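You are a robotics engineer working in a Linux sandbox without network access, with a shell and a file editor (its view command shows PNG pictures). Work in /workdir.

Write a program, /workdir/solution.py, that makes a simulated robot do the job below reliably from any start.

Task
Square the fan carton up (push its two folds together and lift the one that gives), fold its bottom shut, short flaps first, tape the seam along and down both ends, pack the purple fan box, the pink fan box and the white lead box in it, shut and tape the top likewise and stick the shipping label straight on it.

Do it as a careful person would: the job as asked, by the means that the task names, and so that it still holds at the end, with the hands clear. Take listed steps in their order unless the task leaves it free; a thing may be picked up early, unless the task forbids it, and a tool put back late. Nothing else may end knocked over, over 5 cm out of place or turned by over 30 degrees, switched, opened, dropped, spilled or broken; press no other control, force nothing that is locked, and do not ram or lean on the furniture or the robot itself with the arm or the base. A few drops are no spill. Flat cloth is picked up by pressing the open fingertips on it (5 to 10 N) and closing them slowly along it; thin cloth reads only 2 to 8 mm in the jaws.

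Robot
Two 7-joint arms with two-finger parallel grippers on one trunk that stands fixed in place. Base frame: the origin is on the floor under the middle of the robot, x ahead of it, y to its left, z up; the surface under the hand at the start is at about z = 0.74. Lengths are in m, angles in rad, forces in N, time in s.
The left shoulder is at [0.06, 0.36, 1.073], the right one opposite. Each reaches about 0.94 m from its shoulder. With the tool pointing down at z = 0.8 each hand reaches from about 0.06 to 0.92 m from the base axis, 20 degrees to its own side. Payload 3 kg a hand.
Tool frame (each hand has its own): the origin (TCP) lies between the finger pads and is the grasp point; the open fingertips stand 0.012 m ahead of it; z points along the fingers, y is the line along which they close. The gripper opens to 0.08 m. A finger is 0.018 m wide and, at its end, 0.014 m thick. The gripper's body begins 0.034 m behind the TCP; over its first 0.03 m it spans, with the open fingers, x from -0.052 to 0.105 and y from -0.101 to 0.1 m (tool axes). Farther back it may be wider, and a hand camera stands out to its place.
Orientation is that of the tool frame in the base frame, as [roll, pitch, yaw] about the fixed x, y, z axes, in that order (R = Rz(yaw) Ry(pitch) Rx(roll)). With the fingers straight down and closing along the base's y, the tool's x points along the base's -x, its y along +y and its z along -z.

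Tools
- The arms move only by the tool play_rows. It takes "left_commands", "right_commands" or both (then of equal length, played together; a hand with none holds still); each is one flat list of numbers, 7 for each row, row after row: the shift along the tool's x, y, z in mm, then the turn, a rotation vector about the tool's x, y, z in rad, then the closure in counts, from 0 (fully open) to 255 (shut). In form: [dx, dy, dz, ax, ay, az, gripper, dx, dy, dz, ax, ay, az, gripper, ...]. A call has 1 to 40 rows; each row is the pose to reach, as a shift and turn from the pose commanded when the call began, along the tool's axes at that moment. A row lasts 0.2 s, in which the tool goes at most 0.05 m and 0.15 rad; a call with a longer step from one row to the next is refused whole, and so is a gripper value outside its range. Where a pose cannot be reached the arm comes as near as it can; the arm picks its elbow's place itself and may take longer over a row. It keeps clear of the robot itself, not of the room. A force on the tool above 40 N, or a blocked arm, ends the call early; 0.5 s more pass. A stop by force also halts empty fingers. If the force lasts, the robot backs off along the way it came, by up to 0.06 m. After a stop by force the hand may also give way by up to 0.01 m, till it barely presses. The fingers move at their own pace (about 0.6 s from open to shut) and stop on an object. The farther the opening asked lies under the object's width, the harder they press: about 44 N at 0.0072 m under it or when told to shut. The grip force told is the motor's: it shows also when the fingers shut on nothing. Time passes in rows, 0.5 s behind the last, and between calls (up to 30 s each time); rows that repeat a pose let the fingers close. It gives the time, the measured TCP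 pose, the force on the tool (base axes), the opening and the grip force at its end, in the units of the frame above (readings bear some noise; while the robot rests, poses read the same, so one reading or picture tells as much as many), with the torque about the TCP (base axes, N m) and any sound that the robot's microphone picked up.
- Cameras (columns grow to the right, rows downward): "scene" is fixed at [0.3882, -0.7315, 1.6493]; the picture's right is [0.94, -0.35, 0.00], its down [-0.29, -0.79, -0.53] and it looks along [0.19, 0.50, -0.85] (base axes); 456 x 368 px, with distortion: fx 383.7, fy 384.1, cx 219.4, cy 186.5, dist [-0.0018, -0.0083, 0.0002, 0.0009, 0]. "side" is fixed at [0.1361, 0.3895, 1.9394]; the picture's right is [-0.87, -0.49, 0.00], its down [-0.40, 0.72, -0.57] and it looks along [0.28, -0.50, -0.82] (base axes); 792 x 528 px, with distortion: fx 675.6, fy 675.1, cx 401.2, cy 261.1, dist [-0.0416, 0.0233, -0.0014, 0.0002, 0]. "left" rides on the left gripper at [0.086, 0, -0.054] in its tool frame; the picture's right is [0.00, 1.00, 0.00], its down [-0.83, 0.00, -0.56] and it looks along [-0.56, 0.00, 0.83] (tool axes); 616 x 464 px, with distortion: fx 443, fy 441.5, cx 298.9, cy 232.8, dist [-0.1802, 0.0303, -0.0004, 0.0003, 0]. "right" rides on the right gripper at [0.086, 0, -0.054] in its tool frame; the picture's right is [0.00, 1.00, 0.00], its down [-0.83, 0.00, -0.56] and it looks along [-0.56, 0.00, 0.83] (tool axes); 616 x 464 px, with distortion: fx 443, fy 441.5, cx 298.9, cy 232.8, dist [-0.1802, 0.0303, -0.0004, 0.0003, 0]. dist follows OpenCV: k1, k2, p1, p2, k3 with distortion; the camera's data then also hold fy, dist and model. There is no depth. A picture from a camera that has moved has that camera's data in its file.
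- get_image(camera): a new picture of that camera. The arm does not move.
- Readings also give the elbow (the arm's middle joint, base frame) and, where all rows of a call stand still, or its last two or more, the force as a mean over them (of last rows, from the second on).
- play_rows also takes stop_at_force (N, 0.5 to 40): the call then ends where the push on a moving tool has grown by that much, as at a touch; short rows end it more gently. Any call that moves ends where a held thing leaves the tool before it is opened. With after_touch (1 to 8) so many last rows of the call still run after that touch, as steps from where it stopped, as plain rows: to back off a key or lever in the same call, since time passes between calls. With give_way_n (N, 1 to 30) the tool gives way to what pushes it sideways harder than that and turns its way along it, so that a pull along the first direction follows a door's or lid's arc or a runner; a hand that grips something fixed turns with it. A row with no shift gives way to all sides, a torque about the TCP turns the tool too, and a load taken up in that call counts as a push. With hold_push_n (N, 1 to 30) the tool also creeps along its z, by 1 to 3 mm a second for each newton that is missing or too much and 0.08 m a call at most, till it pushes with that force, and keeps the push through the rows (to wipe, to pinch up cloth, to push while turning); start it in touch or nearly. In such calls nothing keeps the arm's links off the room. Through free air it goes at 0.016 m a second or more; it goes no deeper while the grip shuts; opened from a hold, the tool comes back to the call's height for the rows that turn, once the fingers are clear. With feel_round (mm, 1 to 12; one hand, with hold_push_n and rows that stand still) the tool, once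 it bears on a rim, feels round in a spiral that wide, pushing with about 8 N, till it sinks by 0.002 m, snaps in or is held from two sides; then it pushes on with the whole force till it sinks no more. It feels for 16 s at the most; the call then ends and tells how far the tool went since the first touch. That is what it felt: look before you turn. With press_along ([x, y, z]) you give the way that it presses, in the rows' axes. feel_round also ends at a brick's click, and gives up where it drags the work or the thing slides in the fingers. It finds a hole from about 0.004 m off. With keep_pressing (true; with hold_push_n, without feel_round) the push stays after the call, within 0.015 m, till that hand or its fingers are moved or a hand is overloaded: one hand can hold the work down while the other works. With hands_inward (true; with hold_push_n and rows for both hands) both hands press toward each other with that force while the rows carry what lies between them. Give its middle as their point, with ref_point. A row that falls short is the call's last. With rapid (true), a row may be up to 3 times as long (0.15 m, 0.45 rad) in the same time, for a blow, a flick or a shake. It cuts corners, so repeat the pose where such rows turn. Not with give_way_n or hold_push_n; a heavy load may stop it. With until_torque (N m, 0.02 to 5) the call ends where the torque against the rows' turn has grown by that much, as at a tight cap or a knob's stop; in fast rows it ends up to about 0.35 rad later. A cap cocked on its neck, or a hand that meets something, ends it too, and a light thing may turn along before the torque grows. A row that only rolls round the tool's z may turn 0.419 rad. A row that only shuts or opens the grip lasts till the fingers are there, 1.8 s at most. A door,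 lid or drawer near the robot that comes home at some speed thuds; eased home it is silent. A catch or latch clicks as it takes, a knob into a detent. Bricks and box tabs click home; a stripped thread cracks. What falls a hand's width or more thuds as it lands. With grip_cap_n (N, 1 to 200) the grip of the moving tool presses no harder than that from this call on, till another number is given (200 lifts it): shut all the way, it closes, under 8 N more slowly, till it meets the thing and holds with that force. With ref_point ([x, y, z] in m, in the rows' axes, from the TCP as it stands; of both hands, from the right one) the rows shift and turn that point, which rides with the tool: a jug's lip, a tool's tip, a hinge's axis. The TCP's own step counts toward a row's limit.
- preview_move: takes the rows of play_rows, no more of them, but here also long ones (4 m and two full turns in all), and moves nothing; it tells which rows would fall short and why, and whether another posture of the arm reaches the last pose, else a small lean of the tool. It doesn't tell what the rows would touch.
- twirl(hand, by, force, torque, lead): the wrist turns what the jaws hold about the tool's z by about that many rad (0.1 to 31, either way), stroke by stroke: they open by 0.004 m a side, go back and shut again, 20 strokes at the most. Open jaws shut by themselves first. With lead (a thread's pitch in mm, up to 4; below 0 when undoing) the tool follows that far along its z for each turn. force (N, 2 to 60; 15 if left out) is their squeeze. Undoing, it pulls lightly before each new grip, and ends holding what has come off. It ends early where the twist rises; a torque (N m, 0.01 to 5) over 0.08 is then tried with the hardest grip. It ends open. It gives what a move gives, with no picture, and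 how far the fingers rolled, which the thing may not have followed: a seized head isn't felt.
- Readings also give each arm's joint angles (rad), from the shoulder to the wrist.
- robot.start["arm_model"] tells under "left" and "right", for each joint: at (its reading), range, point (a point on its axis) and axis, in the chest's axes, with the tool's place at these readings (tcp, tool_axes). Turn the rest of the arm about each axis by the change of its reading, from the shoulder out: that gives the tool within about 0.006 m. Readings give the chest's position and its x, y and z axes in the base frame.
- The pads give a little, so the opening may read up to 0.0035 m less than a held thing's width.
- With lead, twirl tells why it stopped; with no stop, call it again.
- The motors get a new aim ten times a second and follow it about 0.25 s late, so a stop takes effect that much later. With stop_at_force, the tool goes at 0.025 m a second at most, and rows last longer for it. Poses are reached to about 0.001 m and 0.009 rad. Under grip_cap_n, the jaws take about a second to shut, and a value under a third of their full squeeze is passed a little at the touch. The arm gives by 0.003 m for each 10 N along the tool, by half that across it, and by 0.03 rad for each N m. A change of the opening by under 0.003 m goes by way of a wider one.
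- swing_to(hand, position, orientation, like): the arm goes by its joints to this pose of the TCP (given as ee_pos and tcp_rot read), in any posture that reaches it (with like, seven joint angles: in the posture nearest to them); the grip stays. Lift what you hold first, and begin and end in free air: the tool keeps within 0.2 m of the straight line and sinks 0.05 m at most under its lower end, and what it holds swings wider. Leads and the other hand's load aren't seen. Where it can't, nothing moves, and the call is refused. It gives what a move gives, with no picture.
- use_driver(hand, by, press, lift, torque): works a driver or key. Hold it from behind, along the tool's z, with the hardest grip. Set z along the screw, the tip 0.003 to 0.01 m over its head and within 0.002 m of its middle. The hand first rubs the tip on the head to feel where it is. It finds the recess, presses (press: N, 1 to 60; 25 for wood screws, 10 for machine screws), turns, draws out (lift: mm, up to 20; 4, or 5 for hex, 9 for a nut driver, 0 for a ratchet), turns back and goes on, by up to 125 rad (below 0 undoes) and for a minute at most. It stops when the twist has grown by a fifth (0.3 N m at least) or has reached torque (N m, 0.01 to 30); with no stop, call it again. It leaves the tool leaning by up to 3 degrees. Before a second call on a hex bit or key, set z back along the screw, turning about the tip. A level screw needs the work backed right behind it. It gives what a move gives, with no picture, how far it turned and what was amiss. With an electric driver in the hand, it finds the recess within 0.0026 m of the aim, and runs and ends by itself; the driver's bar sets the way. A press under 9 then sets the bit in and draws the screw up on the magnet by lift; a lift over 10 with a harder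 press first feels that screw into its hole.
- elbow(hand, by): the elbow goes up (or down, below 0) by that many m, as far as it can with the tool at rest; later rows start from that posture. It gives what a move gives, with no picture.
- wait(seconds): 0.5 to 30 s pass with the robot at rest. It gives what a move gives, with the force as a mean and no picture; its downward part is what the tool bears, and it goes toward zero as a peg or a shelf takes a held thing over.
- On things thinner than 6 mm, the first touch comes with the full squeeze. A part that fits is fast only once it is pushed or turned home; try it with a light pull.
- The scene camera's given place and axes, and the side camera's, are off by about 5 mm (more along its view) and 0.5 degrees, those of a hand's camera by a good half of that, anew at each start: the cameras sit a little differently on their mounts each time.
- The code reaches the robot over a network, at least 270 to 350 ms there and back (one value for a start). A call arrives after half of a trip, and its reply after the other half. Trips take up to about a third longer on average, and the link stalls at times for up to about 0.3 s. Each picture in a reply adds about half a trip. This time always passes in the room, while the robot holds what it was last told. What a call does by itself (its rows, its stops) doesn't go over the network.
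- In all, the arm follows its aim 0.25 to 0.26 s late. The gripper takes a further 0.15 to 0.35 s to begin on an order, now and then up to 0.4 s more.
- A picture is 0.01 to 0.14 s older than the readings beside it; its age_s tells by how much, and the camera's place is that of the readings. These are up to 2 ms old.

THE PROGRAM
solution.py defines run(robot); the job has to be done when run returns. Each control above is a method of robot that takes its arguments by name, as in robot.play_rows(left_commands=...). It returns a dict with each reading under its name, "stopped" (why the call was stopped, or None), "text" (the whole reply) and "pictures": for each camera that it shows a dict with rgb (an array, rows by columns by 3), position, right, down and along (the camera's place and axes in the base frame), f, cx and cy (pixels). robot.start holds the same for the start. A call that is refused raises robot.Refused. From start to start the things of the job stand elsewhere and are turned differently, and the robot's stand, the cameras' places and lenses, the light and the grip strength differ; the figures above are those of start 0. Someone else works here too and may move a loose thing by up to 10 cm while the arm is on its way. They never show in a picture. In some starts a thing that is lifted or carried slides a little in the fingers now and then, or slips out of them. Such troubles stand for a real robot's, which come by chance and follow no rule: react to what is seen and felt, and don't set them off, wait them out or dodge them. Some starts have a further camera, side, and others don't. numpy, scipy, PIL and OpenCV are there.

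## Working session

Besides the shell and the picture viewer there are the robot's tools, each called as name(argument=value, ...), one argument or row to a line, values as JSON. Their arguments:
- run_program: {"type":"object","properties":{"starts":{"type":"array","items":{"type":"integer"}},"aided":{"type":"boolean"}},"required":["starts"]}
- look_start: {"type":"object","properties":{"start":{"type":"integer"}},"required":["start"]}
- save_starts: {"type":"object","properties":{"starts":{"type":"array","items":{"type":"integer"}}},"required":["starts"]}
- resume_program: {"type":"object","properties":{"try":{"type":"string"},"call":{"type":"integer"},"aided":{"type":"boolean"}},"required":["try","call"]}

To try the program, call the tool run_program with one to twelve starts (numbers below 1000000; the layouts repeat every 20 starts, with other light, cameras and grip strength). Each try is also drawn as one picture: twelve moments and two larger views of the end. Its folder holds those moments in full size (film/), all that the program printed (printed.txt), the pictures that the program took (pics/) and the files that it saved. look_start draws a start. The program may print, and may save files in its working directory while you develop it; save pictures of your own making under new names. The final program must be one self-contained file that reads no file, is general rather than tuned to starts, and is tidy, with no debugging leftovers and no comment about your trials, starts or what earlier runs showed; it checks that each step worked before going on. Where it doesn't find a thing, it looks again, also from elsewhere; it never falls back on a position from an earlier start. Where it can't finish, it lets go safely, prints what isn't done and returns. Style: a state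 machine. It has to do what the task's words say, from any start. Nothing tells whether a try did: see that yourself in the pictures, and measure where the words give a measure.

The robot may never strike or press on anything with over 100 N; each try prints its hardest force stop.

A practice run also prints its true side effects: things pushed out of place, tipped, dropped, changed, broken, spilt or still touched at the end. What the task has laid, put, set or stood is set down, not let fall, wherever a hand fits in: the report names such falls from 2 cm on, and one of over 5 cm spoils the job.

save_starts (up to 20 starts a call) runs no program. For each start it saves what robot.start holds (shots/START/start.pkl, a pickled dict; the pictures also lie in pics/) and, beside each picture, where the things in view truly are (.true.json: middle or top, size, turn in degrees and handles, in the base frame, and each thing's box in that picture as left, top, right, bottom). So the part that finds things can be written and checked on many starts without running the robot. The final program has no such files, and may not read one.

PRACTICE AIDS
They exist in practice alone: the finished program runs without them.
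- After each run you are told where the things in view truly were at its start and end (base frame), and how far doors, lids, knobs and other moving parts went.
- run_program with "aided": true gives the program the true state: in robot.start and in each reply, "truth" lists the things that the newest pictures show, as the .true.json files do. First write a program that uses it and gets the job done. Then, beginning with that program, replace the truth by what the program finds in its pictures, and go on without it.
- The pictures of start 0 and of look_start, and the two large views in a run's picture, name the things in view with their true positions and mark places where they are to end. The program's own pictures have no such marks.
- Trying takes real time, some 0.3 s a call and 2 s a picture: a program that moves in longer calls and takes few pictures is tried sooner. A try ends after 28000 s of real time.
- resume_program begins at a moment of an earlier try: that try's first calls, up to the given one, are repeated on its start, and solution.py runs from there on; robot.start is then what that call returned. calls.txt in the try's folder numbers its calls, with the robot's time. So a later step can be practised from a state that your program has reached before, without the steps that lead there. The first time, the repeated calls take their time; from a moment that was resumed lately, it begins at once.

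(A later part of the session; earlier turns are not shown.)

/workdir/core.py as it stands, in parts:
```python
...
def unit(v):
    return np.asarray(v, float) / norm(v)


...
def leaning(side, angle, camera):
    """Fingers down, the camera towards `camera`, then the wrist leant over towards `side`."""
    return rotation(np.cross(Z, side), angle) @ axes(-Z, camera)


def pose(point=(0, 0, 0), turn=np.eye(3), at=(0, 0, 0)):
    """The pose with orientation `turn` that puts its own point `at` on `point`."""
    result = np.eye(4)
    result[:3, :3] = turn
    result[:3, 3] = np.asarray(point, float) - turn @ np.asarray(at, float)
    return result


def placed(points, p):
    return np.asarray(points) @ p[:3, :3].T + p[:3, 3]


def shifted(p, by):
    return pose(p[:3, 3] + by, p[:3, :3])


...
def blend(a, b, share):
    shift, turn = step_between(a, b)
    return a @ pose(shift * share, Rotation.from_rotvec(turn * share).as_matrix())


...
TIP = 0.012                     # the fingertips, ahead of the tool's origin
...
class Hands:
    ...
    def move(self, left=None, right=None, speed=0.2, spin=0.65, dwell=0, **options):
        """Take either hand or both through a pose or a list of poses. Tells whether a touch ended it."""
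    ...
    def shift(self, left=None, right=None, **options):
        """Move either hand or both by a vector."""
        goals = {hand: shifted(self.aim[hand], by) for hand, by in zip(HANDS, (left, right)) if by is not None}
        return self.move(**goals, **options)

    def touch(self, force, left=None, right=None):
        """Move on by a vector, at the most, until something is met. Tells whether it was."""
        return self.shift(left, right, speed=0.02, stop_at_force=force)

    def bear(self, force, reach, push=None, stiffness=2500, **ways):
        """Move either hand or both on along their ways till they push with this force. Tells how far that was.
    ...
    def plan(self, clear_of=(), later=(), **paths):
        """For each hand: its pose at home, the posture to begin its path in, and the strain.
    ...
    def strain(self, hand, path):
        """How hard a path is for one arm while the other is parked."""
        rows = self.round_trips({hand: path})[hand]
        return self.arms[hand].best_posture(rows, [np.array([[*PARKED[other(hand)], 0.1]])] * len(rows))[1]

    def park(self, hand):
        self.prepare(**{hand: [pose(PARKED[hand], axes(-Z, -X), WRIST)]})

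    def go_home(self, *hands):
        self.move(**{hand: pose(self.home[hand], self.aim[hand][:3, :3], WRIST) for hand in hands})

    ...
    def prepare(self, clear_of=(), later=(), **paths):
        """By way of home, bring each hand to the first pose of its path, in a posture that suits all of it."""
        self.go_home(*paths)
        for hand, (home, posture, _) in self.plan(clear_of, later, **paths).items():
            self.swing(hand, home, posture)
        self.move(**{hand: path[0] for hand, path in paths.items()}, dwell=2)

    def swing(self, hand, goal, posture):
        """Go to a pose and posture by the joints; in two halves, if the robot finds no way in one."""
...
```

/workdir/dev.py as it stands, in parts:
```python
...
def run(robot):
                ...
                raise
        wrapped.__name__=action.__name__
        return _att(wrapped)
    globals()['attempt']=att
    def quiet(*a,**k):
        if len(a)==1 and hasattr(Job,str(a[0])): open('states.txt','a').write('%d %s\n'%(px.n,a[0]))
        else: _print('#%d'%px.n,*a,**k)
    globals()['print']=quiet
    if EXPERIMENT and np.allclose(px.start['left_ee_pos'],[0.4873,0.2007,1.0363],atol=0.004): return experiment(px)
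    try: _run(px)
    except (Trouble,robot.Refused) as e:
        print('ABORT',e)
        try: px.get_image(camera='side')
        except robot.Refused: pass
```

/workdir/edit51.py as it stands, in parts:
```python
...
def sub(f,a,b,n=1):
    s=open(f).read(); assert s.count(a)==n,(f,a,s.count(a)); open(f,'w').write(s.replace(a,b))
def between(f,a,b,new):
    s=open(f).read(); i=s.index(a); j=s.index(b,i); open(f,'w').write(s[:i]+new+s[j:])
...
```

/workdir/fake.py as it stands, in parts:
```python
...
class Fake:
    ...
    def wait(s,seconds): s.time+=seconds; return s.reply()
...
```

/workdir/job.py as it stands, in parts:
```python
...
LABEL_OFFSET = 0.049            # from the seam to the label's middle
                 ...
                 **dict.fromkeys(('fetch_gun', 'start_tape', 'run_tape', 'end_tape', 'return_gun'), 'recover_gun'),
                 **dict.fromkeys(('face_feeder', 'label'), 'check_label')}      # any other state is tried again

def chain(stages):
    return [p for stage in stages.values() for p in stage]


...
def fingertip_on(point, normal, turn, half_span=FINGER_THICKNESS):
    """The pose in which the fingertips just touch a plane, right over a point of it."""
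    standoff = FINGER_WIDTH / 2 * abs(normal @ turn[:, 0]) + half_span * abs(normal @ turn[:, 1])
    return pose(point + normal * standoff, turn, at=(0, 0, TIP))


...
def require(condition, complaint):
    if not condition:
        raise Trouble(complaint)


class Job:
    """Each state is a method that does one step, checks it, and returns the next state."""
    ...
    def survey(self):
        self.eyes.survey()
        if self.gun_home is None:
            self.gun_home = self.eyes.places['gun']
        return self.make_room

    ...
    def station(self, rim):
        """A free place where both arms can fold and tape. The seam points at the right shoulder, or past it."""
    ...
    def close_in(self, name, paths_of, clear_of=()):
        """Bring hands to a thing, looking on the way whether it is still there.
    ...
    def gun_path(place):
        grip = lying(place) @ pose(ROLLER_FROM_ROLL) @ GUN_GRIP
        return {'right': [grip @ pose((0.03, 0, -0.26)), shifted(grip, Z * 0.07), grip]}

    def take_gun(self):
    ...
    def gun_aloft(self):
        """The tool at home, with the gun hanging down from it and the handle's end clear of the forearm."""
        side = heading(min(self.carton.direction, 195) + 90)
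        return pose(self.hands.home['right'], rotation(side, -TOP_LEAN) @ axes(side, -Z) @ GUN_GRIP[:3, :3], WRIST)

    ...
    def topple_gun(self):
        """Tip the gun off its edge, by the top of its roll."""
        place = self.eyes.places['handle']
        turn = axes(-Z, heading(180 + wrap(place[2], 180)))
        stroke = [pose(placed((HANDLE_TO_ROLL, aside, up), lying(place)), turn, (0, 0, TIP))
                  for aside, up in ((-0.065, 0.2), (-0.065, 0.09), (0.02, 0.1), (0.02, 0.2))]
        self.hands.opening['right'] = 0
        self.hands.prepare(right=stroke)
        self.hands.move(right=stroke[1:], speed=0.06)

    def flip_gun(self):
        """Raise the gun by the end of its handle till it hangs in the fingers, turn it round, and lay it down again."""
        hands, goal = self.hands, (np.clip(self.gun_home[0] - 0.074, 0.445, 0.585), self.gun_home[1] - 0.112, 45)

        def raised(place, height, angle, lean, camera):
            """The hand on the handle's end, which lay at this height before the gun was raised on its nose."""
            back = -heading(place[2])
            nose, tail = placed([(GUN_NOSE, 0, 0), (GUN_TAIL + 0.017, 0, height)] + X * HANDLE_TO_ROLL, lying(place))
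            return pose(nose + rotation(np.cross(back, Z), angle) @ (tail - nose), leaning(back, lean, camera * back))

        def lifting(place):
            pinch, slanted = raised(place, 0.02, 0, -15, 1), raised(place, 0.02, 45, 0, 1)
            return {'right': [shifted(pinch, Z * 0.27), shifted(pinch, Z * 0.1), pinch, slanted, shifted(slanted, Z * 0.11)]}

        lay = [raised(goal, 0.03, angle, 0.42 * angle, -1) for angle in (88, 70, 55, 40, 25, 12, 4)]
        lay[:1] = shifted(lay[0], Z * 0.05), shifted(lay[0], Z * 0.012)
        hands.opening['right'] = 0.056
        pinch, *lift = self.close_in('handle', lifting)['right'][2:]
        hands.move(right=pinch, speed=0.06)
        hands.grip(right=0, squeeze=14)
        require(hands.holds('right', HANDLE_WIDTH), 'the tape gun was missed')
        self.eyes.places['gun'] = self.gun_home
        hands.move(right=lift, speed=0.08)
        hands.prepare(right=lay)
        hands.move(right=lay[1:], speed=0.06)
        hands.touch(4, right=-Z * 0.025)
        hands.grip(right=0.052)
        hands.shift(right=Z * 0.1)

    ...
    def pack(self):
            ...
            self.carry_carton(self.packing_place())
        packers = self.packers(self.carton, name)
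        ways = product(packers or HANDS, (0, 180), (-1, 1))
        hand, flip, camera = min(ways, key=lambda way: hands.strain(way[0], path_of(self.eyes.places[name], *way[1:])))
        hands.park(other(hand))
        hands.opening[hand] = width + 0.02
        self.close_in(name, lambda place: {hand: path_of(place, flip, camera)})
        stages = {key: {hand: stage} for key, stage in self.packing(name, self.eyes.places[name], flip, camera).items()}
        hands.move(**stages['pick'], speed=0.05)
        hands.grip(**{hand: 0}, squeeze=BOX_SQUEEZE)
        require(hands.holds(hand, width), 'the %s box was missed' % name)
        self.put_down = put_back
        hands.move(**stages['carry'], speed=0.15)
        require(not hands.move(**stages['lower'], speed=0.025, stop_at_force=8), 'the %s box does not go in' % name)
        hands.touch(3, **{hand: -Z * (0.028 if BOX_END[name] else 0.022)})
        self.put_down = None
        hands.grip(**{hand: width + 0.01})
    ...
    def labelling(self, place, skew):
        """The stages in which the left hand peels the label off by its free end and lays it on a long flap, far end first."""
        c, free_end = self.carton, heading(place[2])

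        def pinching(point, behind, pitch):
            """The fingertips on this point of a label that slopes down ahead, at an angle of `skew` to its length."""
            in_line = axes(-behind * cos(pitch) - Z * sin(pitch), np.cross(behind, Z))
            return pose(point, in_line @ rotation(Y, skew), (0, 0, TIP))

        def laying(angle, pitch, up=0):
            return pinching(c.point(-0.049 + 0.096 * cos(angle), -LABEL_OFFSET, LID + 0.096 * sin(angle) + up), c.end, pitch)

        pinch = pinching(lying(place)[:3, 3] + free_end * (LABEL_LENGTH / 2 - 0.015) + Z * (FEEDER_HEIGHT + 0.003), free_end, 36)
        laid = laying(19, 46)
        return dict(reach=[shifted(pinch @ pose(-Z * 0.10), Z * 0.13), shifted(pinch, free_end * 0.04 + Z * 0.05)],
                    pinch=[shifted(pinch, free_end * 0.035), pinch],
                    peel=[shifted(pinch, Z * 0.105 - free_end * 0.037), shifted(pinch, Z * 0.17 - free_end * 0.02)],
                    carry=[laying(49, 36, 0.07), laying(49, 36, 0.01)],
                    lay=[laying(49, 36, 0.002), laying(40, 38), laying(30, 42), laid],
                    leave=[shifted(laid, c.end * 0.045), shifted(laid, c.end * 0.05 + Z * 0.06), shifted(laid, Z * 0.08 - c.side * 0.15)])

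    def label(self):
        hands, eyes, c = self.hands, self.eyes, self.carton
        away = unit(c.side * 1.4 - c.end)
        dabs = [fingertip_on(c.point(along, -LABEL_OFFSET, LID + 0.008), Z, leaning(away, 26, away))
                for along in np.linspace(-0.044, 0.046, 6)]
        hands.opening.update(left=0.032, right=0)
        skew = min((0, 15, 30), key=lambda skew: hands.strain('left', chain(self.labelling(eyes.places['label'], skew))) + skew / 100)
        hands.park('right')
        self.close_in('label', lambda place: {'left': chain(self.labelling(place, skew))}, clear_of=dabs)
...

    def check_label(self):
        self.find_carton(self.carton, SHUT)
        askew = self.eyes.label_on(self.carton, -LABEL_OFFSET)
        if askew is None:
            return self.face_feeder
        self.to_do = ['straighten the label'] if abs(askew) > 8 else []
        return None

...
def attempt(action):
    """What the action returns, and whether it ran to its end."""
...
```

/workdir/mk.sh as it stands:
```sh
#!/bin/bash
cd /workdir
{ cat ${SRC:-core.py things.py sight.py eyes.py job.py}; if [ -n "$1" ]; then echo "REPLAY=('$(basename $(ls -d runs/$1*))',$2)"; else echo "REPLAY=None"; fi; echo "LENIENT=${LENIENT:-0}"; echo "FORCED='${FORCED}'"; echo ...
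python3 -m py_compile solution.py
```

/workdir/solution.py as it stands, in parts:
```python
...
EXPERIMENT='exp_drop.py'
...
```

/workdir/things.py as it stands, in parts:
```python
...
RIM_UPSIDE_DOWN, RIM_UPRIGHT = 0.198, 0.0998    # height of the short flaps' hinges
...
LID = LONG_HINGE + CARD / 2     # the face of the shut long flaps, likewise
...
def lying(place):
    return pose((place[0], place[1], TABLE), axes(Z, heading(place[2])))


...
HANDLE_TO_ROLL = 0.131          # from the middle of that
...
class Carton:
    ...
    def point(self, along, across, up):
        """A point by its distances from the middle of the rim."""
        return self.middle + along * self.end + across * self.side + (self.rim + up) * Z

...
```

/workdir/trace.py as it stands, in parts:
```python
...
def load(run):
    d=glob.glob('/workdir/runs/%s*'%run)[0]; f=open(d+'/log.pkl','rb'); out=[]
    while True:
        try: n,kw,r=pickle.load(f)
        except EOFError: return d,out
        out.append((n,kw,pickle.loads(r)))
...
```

View /workdir/v/m.jpg

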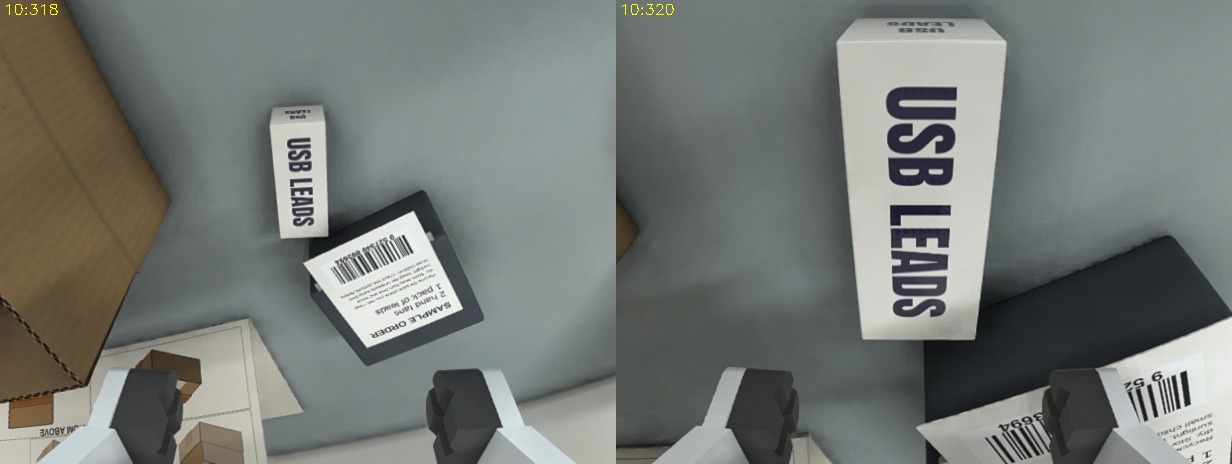

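```bash
cd /workdir && python3 trace.py 052_start101 478 492 x q | cut -c1-330; python3 trace.py 052_start6 14 140 x | cut -c1-200 | grep -v "prepare(\*\*{hand: \[p\]" | head -70
```

```text
478 move(left=stages['lay'], speed=0.0| L F-0,0,1 g0 351,-75,884 q0.8,0.5,0.5,2.1,-1.1,1.3,0.5 | bbf=90 btf=90 fbf=90 ftf=90 lbf=90 ltf=90 lw=88 rbf=90 rtf=90 c403,-18,792/0/90 
479 prepare(right=[shifted(dabs[0], c.| R F0,-0,-0 g0 481,-459,1173 q-0.2,-0.4,-0.0,2.2,-0.0,1.3,-0.2 
480 swing prepare(right=[shifted(dabs[0], c.| R F-0,-0,-0 g0 425,-388,1194 q-0.6,-0.4,0.3,2.1,0.4,1.8,-2.6 
481 prepare(right=[shifted(dabs[0], c.| R F0,-0,1 g0 455,-194,927 q-0.4,-0.0,0.7,2.5,0.5,0.9,-2.4 
482 move(right=dab, speed=0.08)| R F-0,1,-0 g0 448,-74,868 q-0.2,0.3,0.8,2.4,0.4,0.6,-2.1 | bbf=90 btf=90 fbf=90 ftf=90 lbf=90 ltf=90 lw=88 rbf=90 rtf=90 c403,-17,792/0/90 
483 require(touch(6, right=-Z * 0.018)| R F0,0,2 g0 447,-74,860 q-0.2,0.3,0.8,2.4,0.4,0.6,-2.1 TOUCH
484 bear(12, 0.008, right=-Z)| R F-6,-2,12 g0 447,-74,860 q-0.2,0.3,0.7,2.4,0.4,0.6,-2.1 
485 grip(left=0.024)| L F-1,0,0 g24 352,-75,884 q0.8,0.5,0.5,2.1,-1.1,1.4,0.5 R F-3,-1,12 g0 447,-74,860 q-0.2,0.3,0.8,2.4,0.4,0.6,-2.1 
486 move(left=stages['leave'], speed=0| L F-0,-1,-0 g24 303,-73,920 q0.8,0.4,0.5,2.1,-1.0,1.4,0.5 R F-3,-0,12 g0 448,-74,860 q-0.2,0.3,0.8,2.4,0.4,0.6,-2.1 !!left hand out of reach, approached as far as the arm can: row 12 (row 12: the arm would meet the other arm; short by 0.009 m and 0.0 rad)
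487 grip(**{hand: min(gap(hand) + 0.01| L F0,0,0 g41 303,-74,920 q0.8,0.4,0.5,2.1,-1.0,1.4,0.5 R F1,1,0 g16 447,-74,860 q-0.2,0.3,0.8,2.4,0.4,0.6,-2.1 | bbf=90 btf=90 fbf=90 ftf=90 lbf=90 ltf=90 lw=88 rbf=90 rtf=90 c403,-18,792/0/90 
488 retreat(*free)| L F-0,0,0 g41 284,-89,950 q0.9,0.3,0.6,2.1,-0.9,1.5,0.5 R F-0,-0,-1 g16 456,-85,894 q0.3,0.2,0.2,2.4,0.6,0.8,-2.2 
489 retreat(*free)| L F1,0,1 g41 285,-88,1070 q0.8,0.1,0.6,2.0,-0.8,1.6,0.3 R F0,0,0 g16 456,-85,1066 q0.3,-0.1,0.2,2.3,0.5,1.2,-2.0 
490 retreat(*free)| L F-1,0,-0 g41 589,404,1199 q0.3,-0.4,-0.3,2.4,-1.1,0.7,-0.6 R F1,-0,0 g16 426,-388,1190 q0.1,-0.4,-0.3,2.2,0.2,1.7,-2.4 
491 prepare(**{hand: [p] for hand, p i| L F-1,0,1 g41 588,404,1199 q0.3,-0.4,-0.3,2.4,-1.1,0.7,-0.6 R F-0,0,0 g16 426,-387,1189 q0.1,-0.4,-0.3,2.2,0.2,1.7,-2.4 
492 swing prepare(**{hand: [p] for hand, p i| R F-1,-1,0 g16 480,-457,1173 q0.1,-0.4,-0.3,2.2,-0.1,1.3,-1.6 
14 swing job=Job(robot); hands=job.hands; j| L F-1,0,0 g80 460,300,1123 |  c466,-114,742/-80/0 
15 job=Job(robot); hands=job.hands; j| L F0,-1,-0 g80 358,578,1194 
16 prepare(clear_of, **paths)| R F1,0,-0 g56 479,-490,1174 
17 swing prepare(clear_of, **paths)| R F-1,0,-0 g56 480,-460,1173 
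18 prepare(clear_of, **paths)| R F-0,0,0 g56 492,-538,1026 
20 move(**{hand: path[1] for hand, pa| R F-1,0,1 g56 523,-537,839 
22 move(right=grip, speed=0.06)| R F1,0,0 g56 522,-539,769 
23 grip(right=0)| R F-1,0,5 g22 522,-539,769 
25 shift(right=Z * 0.08, speed=0.06)| R F0,-1,-4 g22 522,-538,850 
26 go_home('right'); move(right=job.g| R F0,1,-5 g22 479,-461,1173 
27 go_home('right'); move(right=job.g| R F0,-0,-4 g22 427,-260,1380 
28 prepare(right=[at(.12,50),at(.002,| R F1,-0,-4 g22 427,-260,1380 
29 swing prepare(right=[at(.12,50),at(.002,| R F-0,0,-3 g22 480,-253,1380 
30 prepare(right=[at(.12,50),at(.002,| R F-0,-0,-4 g22 649,-456,1013 
31 prepare(right=[at(.12,50),at(.002,| R F-1,-1,-3 g22 616,-458,858 
32 job.put_down=None; grip(right=.045| R F-1,-0,-2 g45 616,-458,858 
33 job.put_down=None; grip(right=.045| R F0,1,-2 g45 617,-508,857 
34 job.put_down=None; grip(right=.045| R F-0,0,-4 g46 617,-508,1056 
35 grip(**{hand: min(gap(hand) + 0.01| L F0,0,-0 g80 357,578,1194 R F-1,0,0 g62 617,-508,1057 !!heard: thud
36 retreat(*free)| L F0,0,0 g80 358,578,1206 R F-1,2,0 g62 617,-511,1061 !!the right wrist leant on something, up to 37 N !!hardest press of base, trunk or arm so far: 33 N !!stopped in row 3 (right h
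37 retreat(*free)| L F-0,0,-0 g80 359,578,1207 R F-1,-0,-1 g62 617,-511,1069 !!the right wrist leant on something, up to 10 N !!hardest press of base, trunk or arm so far: 33 N
38 retreat(*free)| L F0,0,0 g80 459,299,1123 R F-0,0,-0 g62 479,-254,1382 !!hardest press of base, trunk or arm so far: 33 N
43 prepare(right=stroke)| R F-0,-0,-0 g0 428,-461,1178 !!hardest press of base, trunk or arm so far: 33 N
44 swing prepare(right=stroke)| R F-1,0,-0 g0 480,-460,1173 !!hardest press of base, trunk or arm so far: 33 N
45 prepare(right=stroke)| R F0,-0,1 g0 828,-480,953 !!hardest press of base, trunk or arm so far: 33 N
46 move(right=stroke[1:], speed=0.06)| R F-1,1,1 g3 838,-478,883 !!hardest press of base, trunk or arm so far: 33 N !!stopped in row 10 (right hand): the force on the tool passed its limit at 48 N (th
47 grip(**{hand: min(gap(hand) + 0.01| L F-1,1,0 g80 459,299,1123 R F0,0,-0 g19 836,-480,886 !!hardest press of base, trunk or arm so far: 33 N
48 retreat(*free)| L F0,-0,-0 g80 458,300,1162 R F1,-0,-0 g19 833,-481,924 !!hardest press of base, trunk or arm so far: 33 N
49 retreat(*free)| L F-0,-0,-0 g80 460,299,1165 R F1,0,-1 g19 836,-478,1071 !!hardest press of base, trunk or arm so far: 33 N
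50 retreat(*free)| L F-0,-1,0 g80 459,300,1124 R F-0,0,0 g19 516,-439,1183 !!hardest press of base, trunk or arm so far: 33 N
63 prepare(right=stroke)| R F0,-0,0 g0 442,-482,1177 !!hardest press of base, trunk or arm so far: 33 N
64 swing prepare(right=stroke)| R F0,0,0 g0 480,-460,1173 !!hardest press of base, trunk or arm so far: 33 N
65 prepare(right=stroke)| R F0,-1,0 g0 834,-480,952 !!hardest press of base, trunk or arm so far: 33 N
66 move(right=stroke[1:], speed=0.06)| R F-3,1,4 g2 845,-481,879 !!hardest press of base, trunk or arm so far: 33 N !!stopped in row 11 (right hand): the force on the tool passed its limit at 41 N (th
67 grip(**{hand: min(gap(hand) + 0.01| L F0,1,0 g80 459,299,1124 R F-2,0,3 g18 843,-482,878 !!hardest press of base, trunk or arm so far: 33 N
68 retreat(*free)| L F1,0,-0 g80 459,300,1163 R F-0,0,-0 g18 840,-483,918 !!hardest press of base, trunk or arm so far: 33 N
69 retreat(*free)| L F-0,0,-1 g80 459,300,1164 R F0,-1,-1 g18 845,-481,1067 !!hardest press of base, trunk or arm so far: 33 N
70 retreat(*free)| L F-1,0,1 g80 460,300,1123 R F0,1,-1 g18 520,-442,1182 !!hardest press of base, trunk or arm so far: 33 N
83 prepare(right=stroke)| R F-1,-0,1 g0 441,-485,1178 !!hardest press of base, trunk or arm so far: 33 N
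84 swing prepare(right=stroke)| R F0,0,0 g0 480,-460,1173 !!hardest press of base, trunk or arm so far: 33 N
85 prepare(right=stroke)| R F-1,0,-0 g0 836,-481,951 !!hardest press of base, trunk or arm so far: 33 N
86 move(right=stroke[1:], speed=0.06)| R F0,-0,2 g0 845,-480,873 !!hardest press of base, trunk or arm so far: 33 N !!stopped in row 11 (right hand): the force on the tool passed its limit at 42 N (th
87 grip(**{hand: min(gap(hand) + 0.01| L F0,-0,-1 g80 460,300,1123 R F-2,0,-0 g16 844,-482,873 !!hardest press of base, trunk or arm so far: 33 N
88 retreat(*free)| L F0,-0,0 g80 461,301,1163 R F-0,0,-0 g16 840,-483,912 !!hardest press of base, trunk or arm so far: 33 N
89 retreat(*free)| L F0,-1,1 g80 460,300,1164 R F0,-0,0 g16 844,-481,1069 !!hardest press of base, trunk or arm so far: 33 N
90 retreat(*free)| L F-0,0,0 g80 459,299,1124 R F0,-0,-1 g16 513,-444,1182 !!hardest press of base, trunk or arm so far: 33 N
103 prepare(right=stroke)| R F0,0,1 g0 442,-483,1179 !!hardest press of base, trunk or arm so far: 33 N
104 swing prepare(right=stroke)| R F0,1,0 g0 480,-460,1173 !!hardest press of base, trunk or arm so far: 33 N
105 prepare(right=stroke)| R F0,0,0 g0 834,-479,952 !!hardest press of base, trunk or arm so far: 33 N
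106 move(right=stroke[1:], speed=0.06)| R F-1,0,0 g4 834,-480,877 !!hardest press of base, trunk or arm so far: 33 N !!stopped in row 9 (right hand): the force on the tool passed its limit at 40 N (th
107 grip(**{hand: min(gap(hand) + 0.01| L F1,0,0 g80 459,300,1124 R F0,-1,0 g19 834,-480,878 !!hardest press of base, trunk or arm so far: 33 N
108 retreat(*free)| L F0,0,0 g80 459,299,1164 R F0,0,-0 g19 835,-480,917 !!hardest press of base, trunk or arm so far: 33 N
109 retreat(*free)| L F-0,-2,-0 g80 460,299,1164 R F-0,-0,1 g19 833,-480,1060 !!right hand out of reach, approached as far as the arm can: row 8 (row 8: the arm is stretched; short by 0.01 m and 0.0 r
110 retreat(*free)| L F-0,-0,-0 g80 459,301,1124 R F0,1,0 g19 484,-459,1173 !!hardest press of base, trunk or arm so far: 33 N
111 prepare(clear_of, **paths)| R F-0,-0,0 g56 484,-459,1173 !!hardest press of base, trunk or arm so far: 33 N
112 swing prepare(clear_of, **paths)| R F-1,0,0 g56 481,-460,1173 !!hardest press of base, trunk or arm so far: 33 N
113 prepare(clear_of, **paths)| R F-1,0,0 g56 492,-534,1029 !!hardest press of base, trunk or arm so far: 33 N
127 grip(**{hand: min(gap(hand) + 0.01| L F1,-1,0 g80 459,301,1124 R F0,0,0 g72 509,-569,1288 !!hardest press of base, trunk or arm so far: 33 N
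128 retreat(*free)| L F1,1,-0 g80 459,301,1164 R F0,-0,-0 g72 515,-566,1328 !!hardest press of base, trunk or arm so far: 33 N
129 retreat(*free)| L F0,0,-1 g80 460,300,1164 R F1,1,-0 g72 515,-566,1329 !!hardest press of base, trunk or arm so far: 33 N
130 retreat(*free)| L F1,0,0 g80 458,300,1122 R F0,0,0 g72 443,-481,1182 !!hardest press of base, trunk or arm so far: 33 N
135 prepare(right=stroke)| R F1,-0,0 g0 430,-458,1178 !!hardest press of base, trunk or arm so far: 33 N
136 swing prepare(right=stroke)| R F-1,-1,-0 g0 480,-460,1173 !!hardest press of base, trunk or arm so far: 33 N
137 prepare(right=stroke)| R F0,-0,0 g0 826,-479,951 !!hardest press of base, trunk or arm so far: 33 N
138 move(right=stroke[1:], speed=0.06)| R F1,-0,1 g8 830,-480,853 !!hardest press of base, trunk or arm so far: 33 N !!stopped in row 12 (right hand): the force on the tool passed its limit at 40 N (t
139 grip(**{hand: min(gap(hand) + 0.01| L F0,-0,0 g80 459,299,1122 R F-1,0,1 g24 830,-481,853 !!hardest press of base, trunk or arm so far: 33 N
140 retreat(*free)| L F-0,0,0 g80 459,298,1163 R F-0,-1,-0 g24 828,-482,894 !!hardest press of base, trunk or arm so far: 33 N
```

```bash
cd /workdir && python3 - <<'EOF'
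import pickle,numpy as np
from trace import load
np.set_printoptions(precision=3,suppress=True)
d,L=load('052_start6'); last=None
for i,(n,kw,r) in enumerate(L):
    if isinstance(r,dict):
        for t in r.get('truth',[]):
            if t['name']=='red tape gun' and (t['centre'],t['yaw'])!=last: last=(t['centre'],t['yaw']); print(i,t['centre'],t['yaw'],t['tilt'])
f=open(d+'/finds.pkl','rb')
while True:
    try: n,fn,name,g,(pl,s),T=pickle.load(f)
    except EOFError: break
    if name in('handle',) and n<216: print('  find',n,name,pl,round(s,2))
EOF
head -20 runs/052_start6/printed.txt | cut -c1-200
```

```text
1 [0.556, -0.524, 0.769] -5.0 0
23 [0.555, -0.525, 0.769] -5.0 0
25 [0.555, -0.523, 0.85] -5.0 0
26 [0.512, -0.446, 1.173] -5.0 0
27 [0.451, -0.253, 1.354] 16.0 90
28 [0.451, -0.254, 1.353] 16.0 90
29 [0.516, -0.253, 1.373] 0.0 90
30 [0.685, -0.456, 1.005] 0.0 90
31 [0.652, -0.458, 0.86] 0.0 90
32 [0.647, -0.458, 0.852] 0.0 90
33 [0.647, -0.498, 0.852] 15.0 95
34 [0.68, -0.503, 0.96] 22.0 102
35 [0.794, -0.579, 0.789] 141.0 90
178 [0.795, -0.577, 0.789] 143.0 90
190 [0.74, -0.658, 0.767] 174.0 176
  find 42 handle [  0.866  -0.622 -48.542] 0.68
  find 54 handle [  0.851  -0.634 -90.584] 0.2
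  find 58 handle [ 0.837 -0.647 53.183] 0.49
  find 62 handle [  0.868  -0.623 -50.743] 0.73
  find 74 handle [  0.853  -0.63  -89.706] 0.2
  find 78 handle [ 0.837 -0.647 53.351] 0.47
  find 82 handle [  0.868  -0.623 -50.951] 0.74
  find 94 handle [  0.797  -0.584 -19.659] 0.39
  find 98 handle [ 0.836 -0.647 52.535] 0.55
  find 102 handle [  0.868  -0.623 -50.679] 0.74
  find 134 handle [  0.865  -0.622 -48.47 ] 0.68
  find 146 handle [  0.853  -0.636 -89.339] 0.34
  find 150 handle [   0.843   -0.65  -117.285] 0.43
  find 154 handle [  0.868  -0.623 -50.75 ] 0.74
  find 166 handle [  0.853  -0.622 -90.294] 0.24
  find 170 handle [ 0.835 -0.647 49.775] 0.51
  find 174 handle [  0.868  -0.623 -50.801] 0.74
  find 182 handle [  0.846  -0.462 -89.789] 0.01
  find 186 handle [  0.896  -0.646 -39.089] 0.65
  find 214 handle [ 0.832 -0.682 -8.248] 0.63
#15 --- on_edge
#42    gun_attitude on edge
#46   recover_gun failed: a move was cut short: stopped in row 10 (right hand): the force on the tool passed its limit at 48 N (the readings are from after the stop); the commanded pose is now the mea
#46 recover None [  0.8659  -0.6221 131.4578] [0.794, -0.579, 0.789] 141.0 90
#62    gun_attitude on edge
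#66   recover_gun failed: a move was cut short: stopped in row 11 (right hand): the force on the tool passed its limit at 41 N (the readings are from after the stop); the commanded pose is now the mea
#66 recover None [  0.868   -0.6228 129.2566] [0.794, -0.579, 0.789] 141.0 90
#82    gun_attitude on edge
#86   recover_gun failed: a move was cut short: stopped in row 11 (right hand): the force on the tool passed its limit at 42 N (the readings are from after the stop); the commanded pose is now the mea
#86 recover None [  0.8682  -0.6228 129.049 ] [0.794, -0.579, 0.789] 141.0 90
#102    gun_attitude on edge
#106   recover_gun failed: a move was cut short: stopped in row 9 (right hand): the force on the tool passed its limit at 40 N (the readings are from after the stop); the commanded pose is now the mea
#106 recover None [  0.868   -0.623  129.3209] [0.794, -0.579, 0.789] 141.0 90
#110 --- dropping
#126   dropping failed: not found: gun
#134    gun_attitude on edge
#138   recover_gun failed: a move was cut short: stopped in row 12 (right hand): the force on the tool passed its limit at 40 N (the readings are from after the stop); the commanded pose is now the me
#138 recover None [  0.8652  -0.6224 131.5298] [0.794, -0.579, 0.789] 141.0 90
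#154    gun_attitude on edge
#158   recover_gun failed: a move was cut short: stopped in row 12 (right hand): the force on the tool passed its limit at 40 N (the readings are from after the stop); the commanded pose is now the me
```

```bash
cd /workdir && cat > slips.py <<'EOF'
import sys,glob,os,pickle,numpy as np
from trace import load
for run in sys.argv[1:]:
  for d in sorted(glob.glob('runs/%s_*'%run)):
    if not os.path.exists(d+'/log.pkl'): continue
    if 'left the tool' not in open(d+'/printed.txt').read(): continue
    f=open(d+'/log.pkl','rb'); L=[]
    while True:
        try: n,kw,r=pickle.load(f)
        except EOFError: break
        r=pickle.loads(r)
        if isinstance(r,dict): r.pop('pictures',None)
        L.append((n,kw,r))
    for i,(n,kw,r) in enumerate(L):
        if isinstance(r,dict) and 'left the tool' in (r.get('stopped') or ''):
            h='left' if 'left hand' in r['stopped'] else 'right'; w=[x[0] for x in kw['where']]
            nm='red tape gun' if any('gun' in x or 'tape' in x for x in w) else None; land=''
            for _,_,q in L[i:i+14]:
                for t in (q.get('truth',[]) if isinstance(q,dict) else []):
                    if t['name']==nm: land='%s yaw %d tilt %d'%(t['centre'],t['yaw'],t['tilt'])
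            print(d[5:],i,'/'.join(w),r['stopped'][11:17],'from',np.round(L[i-1][2].get(h+'_ee_pos',[0]),2),'at',np.round(r[h+'_ee_pos'],2),land)
EOF
python3 slips.py 047 048 049 050 051 052; ls -d runs/04[5-9]_* runs/05* | wc -l
```

```text
049_start27 102 start_tape row 11 from [ 0.43 -0.54  0.85] at [ 0.43 -0.45  1.01] [0.445, -0.439, 0.769] yaw -2 tilt 0
049_start27 175 put_gun/return_gun row 8  from [ 0.48 -0.46  1.17] at [ 0.44 -0.51  0.93] [0.489, -0.514, 0.767] yaw 16 tilt 176
049_start38 167 put_gun/return_gun row 12 from [ 0.48 -0.48  1.17] at [ 0.66 -0.63  0.87] [0.632, -0.721, 0.767] yaw -3 tilt 176
050_start29 202 take_gun/fetch_gun row 7  from [0] at [ 0.57 -0.72  0.84] [0.597, -0.701, 0.769] yaw -5 tilt 0
050_start29 274 put_gun/return_gun row 13 from [ 0.48 -0.52  1.17] at [ 0.57 -0.72  0.84] [0.589, -0.713, 0.786] yaw 2 tilt 90
050_start29 378 pack row 9  from [0.51 0.04 0.81] at [0.52 0.03 1.01] 
050_start29 462 pack row 10 from [ 0.45 -0.04  0.78] at [ 0.46 -0.05  1.01] 
050_start44 229 pack row 15 from [0.43 0.07 0.81] at [ 0.44 -0.05  1.03] 
050_start6 57 flip_gun/recover_gun/experiment row 12 from [ 0.71 -0.44  1.09] at [ 0.66 -0.48  1.03] [0.56, -0.528, 0.769] yaw -34 tilt 0
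052_start110 301 pack row 7  from [0.6  0.06 0.78] at [0.6  0.06 0.93] 
65
```

```bash
cd /workdir && cat > edit55.py <<'EOF'
from edit51 import sub, between
sub('job.py',"hands.move(**stages['pick'], speed=0.05)","hands.move(**stages['pick'], speed=0.025, stop_at_force=8)")
sub('job.py',"shifted(laid, c.end * 0.05 + Z * 0.06), shifted(laid, Z * 0.08 - c.side * 0.15)])",
    "shifted(laid, c.end * 0.045 + Z * 0.04 - c.side * 0.04),\n                           shifted(laid, Z * 0.08 - c.side * 0.15)])")
between('job.py',"    def label(self):","    def check_label(self):",'''    def dabs(self):
        """The right hand on its way to the label, and then over each spot at which it presses that down."""
        c = self.carton
        away = unit(c.side * 1.4 - c.end)
        spots = [fingertip_on(c.point(along, -LABEL_OFFSET, LID + 0.008), Z, leaning(away, 26, away))
                 for along in np.linspace(-0.044, 0.046, 6)]
        return [shifted(spots[0], c.side * 0.12 + Z * 0.06), *spots]

    def dab(self, above):
        self.hands.move(right=above, speed=0.08)
        require(self.hands.touch(6, right=-Z * 0.018), 'the lid was not felt')
        self.hands.bear(12, 0.008, right=-Z)

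    def label(self):
        """Lay the label on the carton; the right hand pins its far end while the left one comes off the glue."""
        hands, eyes, dabs = self.hands, self.eyes, self.dabs()
        hands.opening.update(left=0.032, right=0)
        skew = min((0, 15, 30), key=lambda skew: hands.strain('left', chain(self.labelling(eyes.places['label'], skew))) + skew / 100)
        hands.park('right')
        self.close_in('label', lambda place: {'left': chain(self.labelling(place, skew))}, clear_of=dabs[1:])
        stages = self.labelling(eyes.places['label'], skew)
        hands.move(left=stages['pinch'], speed=0.05)
        hands.grip(left=0.010)
        hands.shift(left=Z * 0.010, speed=0.04)
        hands.grip(left=0)
        hands.move(left=stages['peel'], speed=0.04)
        hands.go_home('right')
        hands.move(left=stages['carry'], speed=0.12)
        hands.move(left=stages['lay'], speed=0.03)
        hands.prepare(right=dabs)
        self.dab(dabs[1])
        hands.grip(left=0.024)
        hands.move(left=stages['leave'], speed=0.04)
        hands.go_home('left')
        hands.move(right=[dabs[1], dabs[0]], speed=0.08)
        return self.press_label

    def press_label(self):
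        hands, dabs = self.hands, self.dabs()
        hands.opening['right'] = 0
        hands.prepare(right=dabs)
        for above in dabs[1:]:
            self.dab(above)
            hands.move(right=above, speed=0.04)
        hands.shift(right=Z * 0.08)
        return self.check_label

''')
sub('job.py',"""                 **dict.fromkeys(('face_feeder', 'label'), 'check_label')}      # any other state is tried again""",
"""                 'face_feeder': 'check_label', 'label': 'press_label'}      # any other state is tried again""")
between('job.py',"        stroke = [pose(placed((HANDLE_TO_ROLL","    def flip_gun(",'''        stroke = [pose(placed((HANDLE_TO_ROLL, aside, up), lying(place)), turn, (0, 0, TIP))
                  for aside, up in ((-0.09, 0.16), (-0.09, 0.092), (0.025, 0.1), (0.025, 0.18))]
        self.hands.opening['right'] = 0
        self.hands.prepare(right=stroke)
        require(not self.hands.move(right=stroke[1], speed=0.025, stop_at_force=6), 'no room beside the tape gun')
        self.hands.move(right=stroke[2:], speed=0.06)

''')
sub('dev.py',"    if EXPERIMENT and np.allclose(px.start['left_ee_pos'],[0.4873,0.2007,1.0363],atol=0.004): return experiment(px)","    if EXPERIMENT: return experiment(px)")
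EOF
python3 edit55.py; cat > exp_drop.py <<'EOF'
def experiment(robot):
    job=Job(robot); hands=job.hands; job.survey(); job.carton=job.station(RIM_UPRIGHT); hands.park('left')
    def slip(share):
        def slipping():
            job.take_gun(); hands.go_home('right'); hands.move(right=job.gun_aloft(),speed=.15,spin=.5)
            _,above,grip=job.gun_path(job.gun_home)['right']; hands.go_home('right'); home,posture,_=hands.plan(right=[above,grip])['right']; hands.swing('right',home,posture)
            hands.move(right=blend(home,above,share)); job.put_down=None; hands.grip(right=0,squeeze=2); hands.wait(1); hands.grip(right=.05)
        return slipping
    for share in (.75,1,.55,.9):
        print('---',share); _,ok=attempt(slip(share)); attempt(job.let_go)
        for _ in range(4):
            r,ok=attempt(job.recover_gun); t=robot.truth.get('red tape gun',{}); print('>',t.get('centre'),t.get('yaw'),t.get('tilt'))
            if not ok: attempt(job.let_go)
            if r==job.check_tape: break
        else: break
EOF
EXP=exp_drop.py ./mk.sh; export OMP_NUM_THREADS=1 OPENBLAS_NUM_THREADS=1; timeout 200 python3 fake.py 1 17
```

```text
 1 sta:0.38,-0.17,221 squ:0.43,-0.06,234 L-66 tur:0.41,-0.12,180 squ:0.37,-0.04,242 L-66 fac:0.41,-0.12,180 t=1149
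     fold_short: AA 0.018 l:h/knob@fol347
     fold_long: AA 0.020 l:wr/f7@fol379
     square: rJ 0.035 j4@car294
     fold_short: lJ 0.032 j4@fol339; AA 0.018 l:h/knob@fol347
     start_tape: rC 0.002 leaflet:link15@sta500
17 sta:0.63,-0.25,221 squ:0.64,-0.14,188 L-66 tur:0.63,-0.15,180 whi:0.63,-0.21,180 squ:0.64,-0.14,188 L-66 t=1067
     stand_up: lC 0.006 white:h78@pla242
     fold_long: AA 0.017 l:l7/f7@fol380
     return_gun: rC 0.006 leaflet:h104@put422
     turn_over: lC 0.006 purple:h54@car640
     fold_short: lJ 0.061 j5@fol345
     return_gun: rC 0.006 leaflet:h104@put422
```

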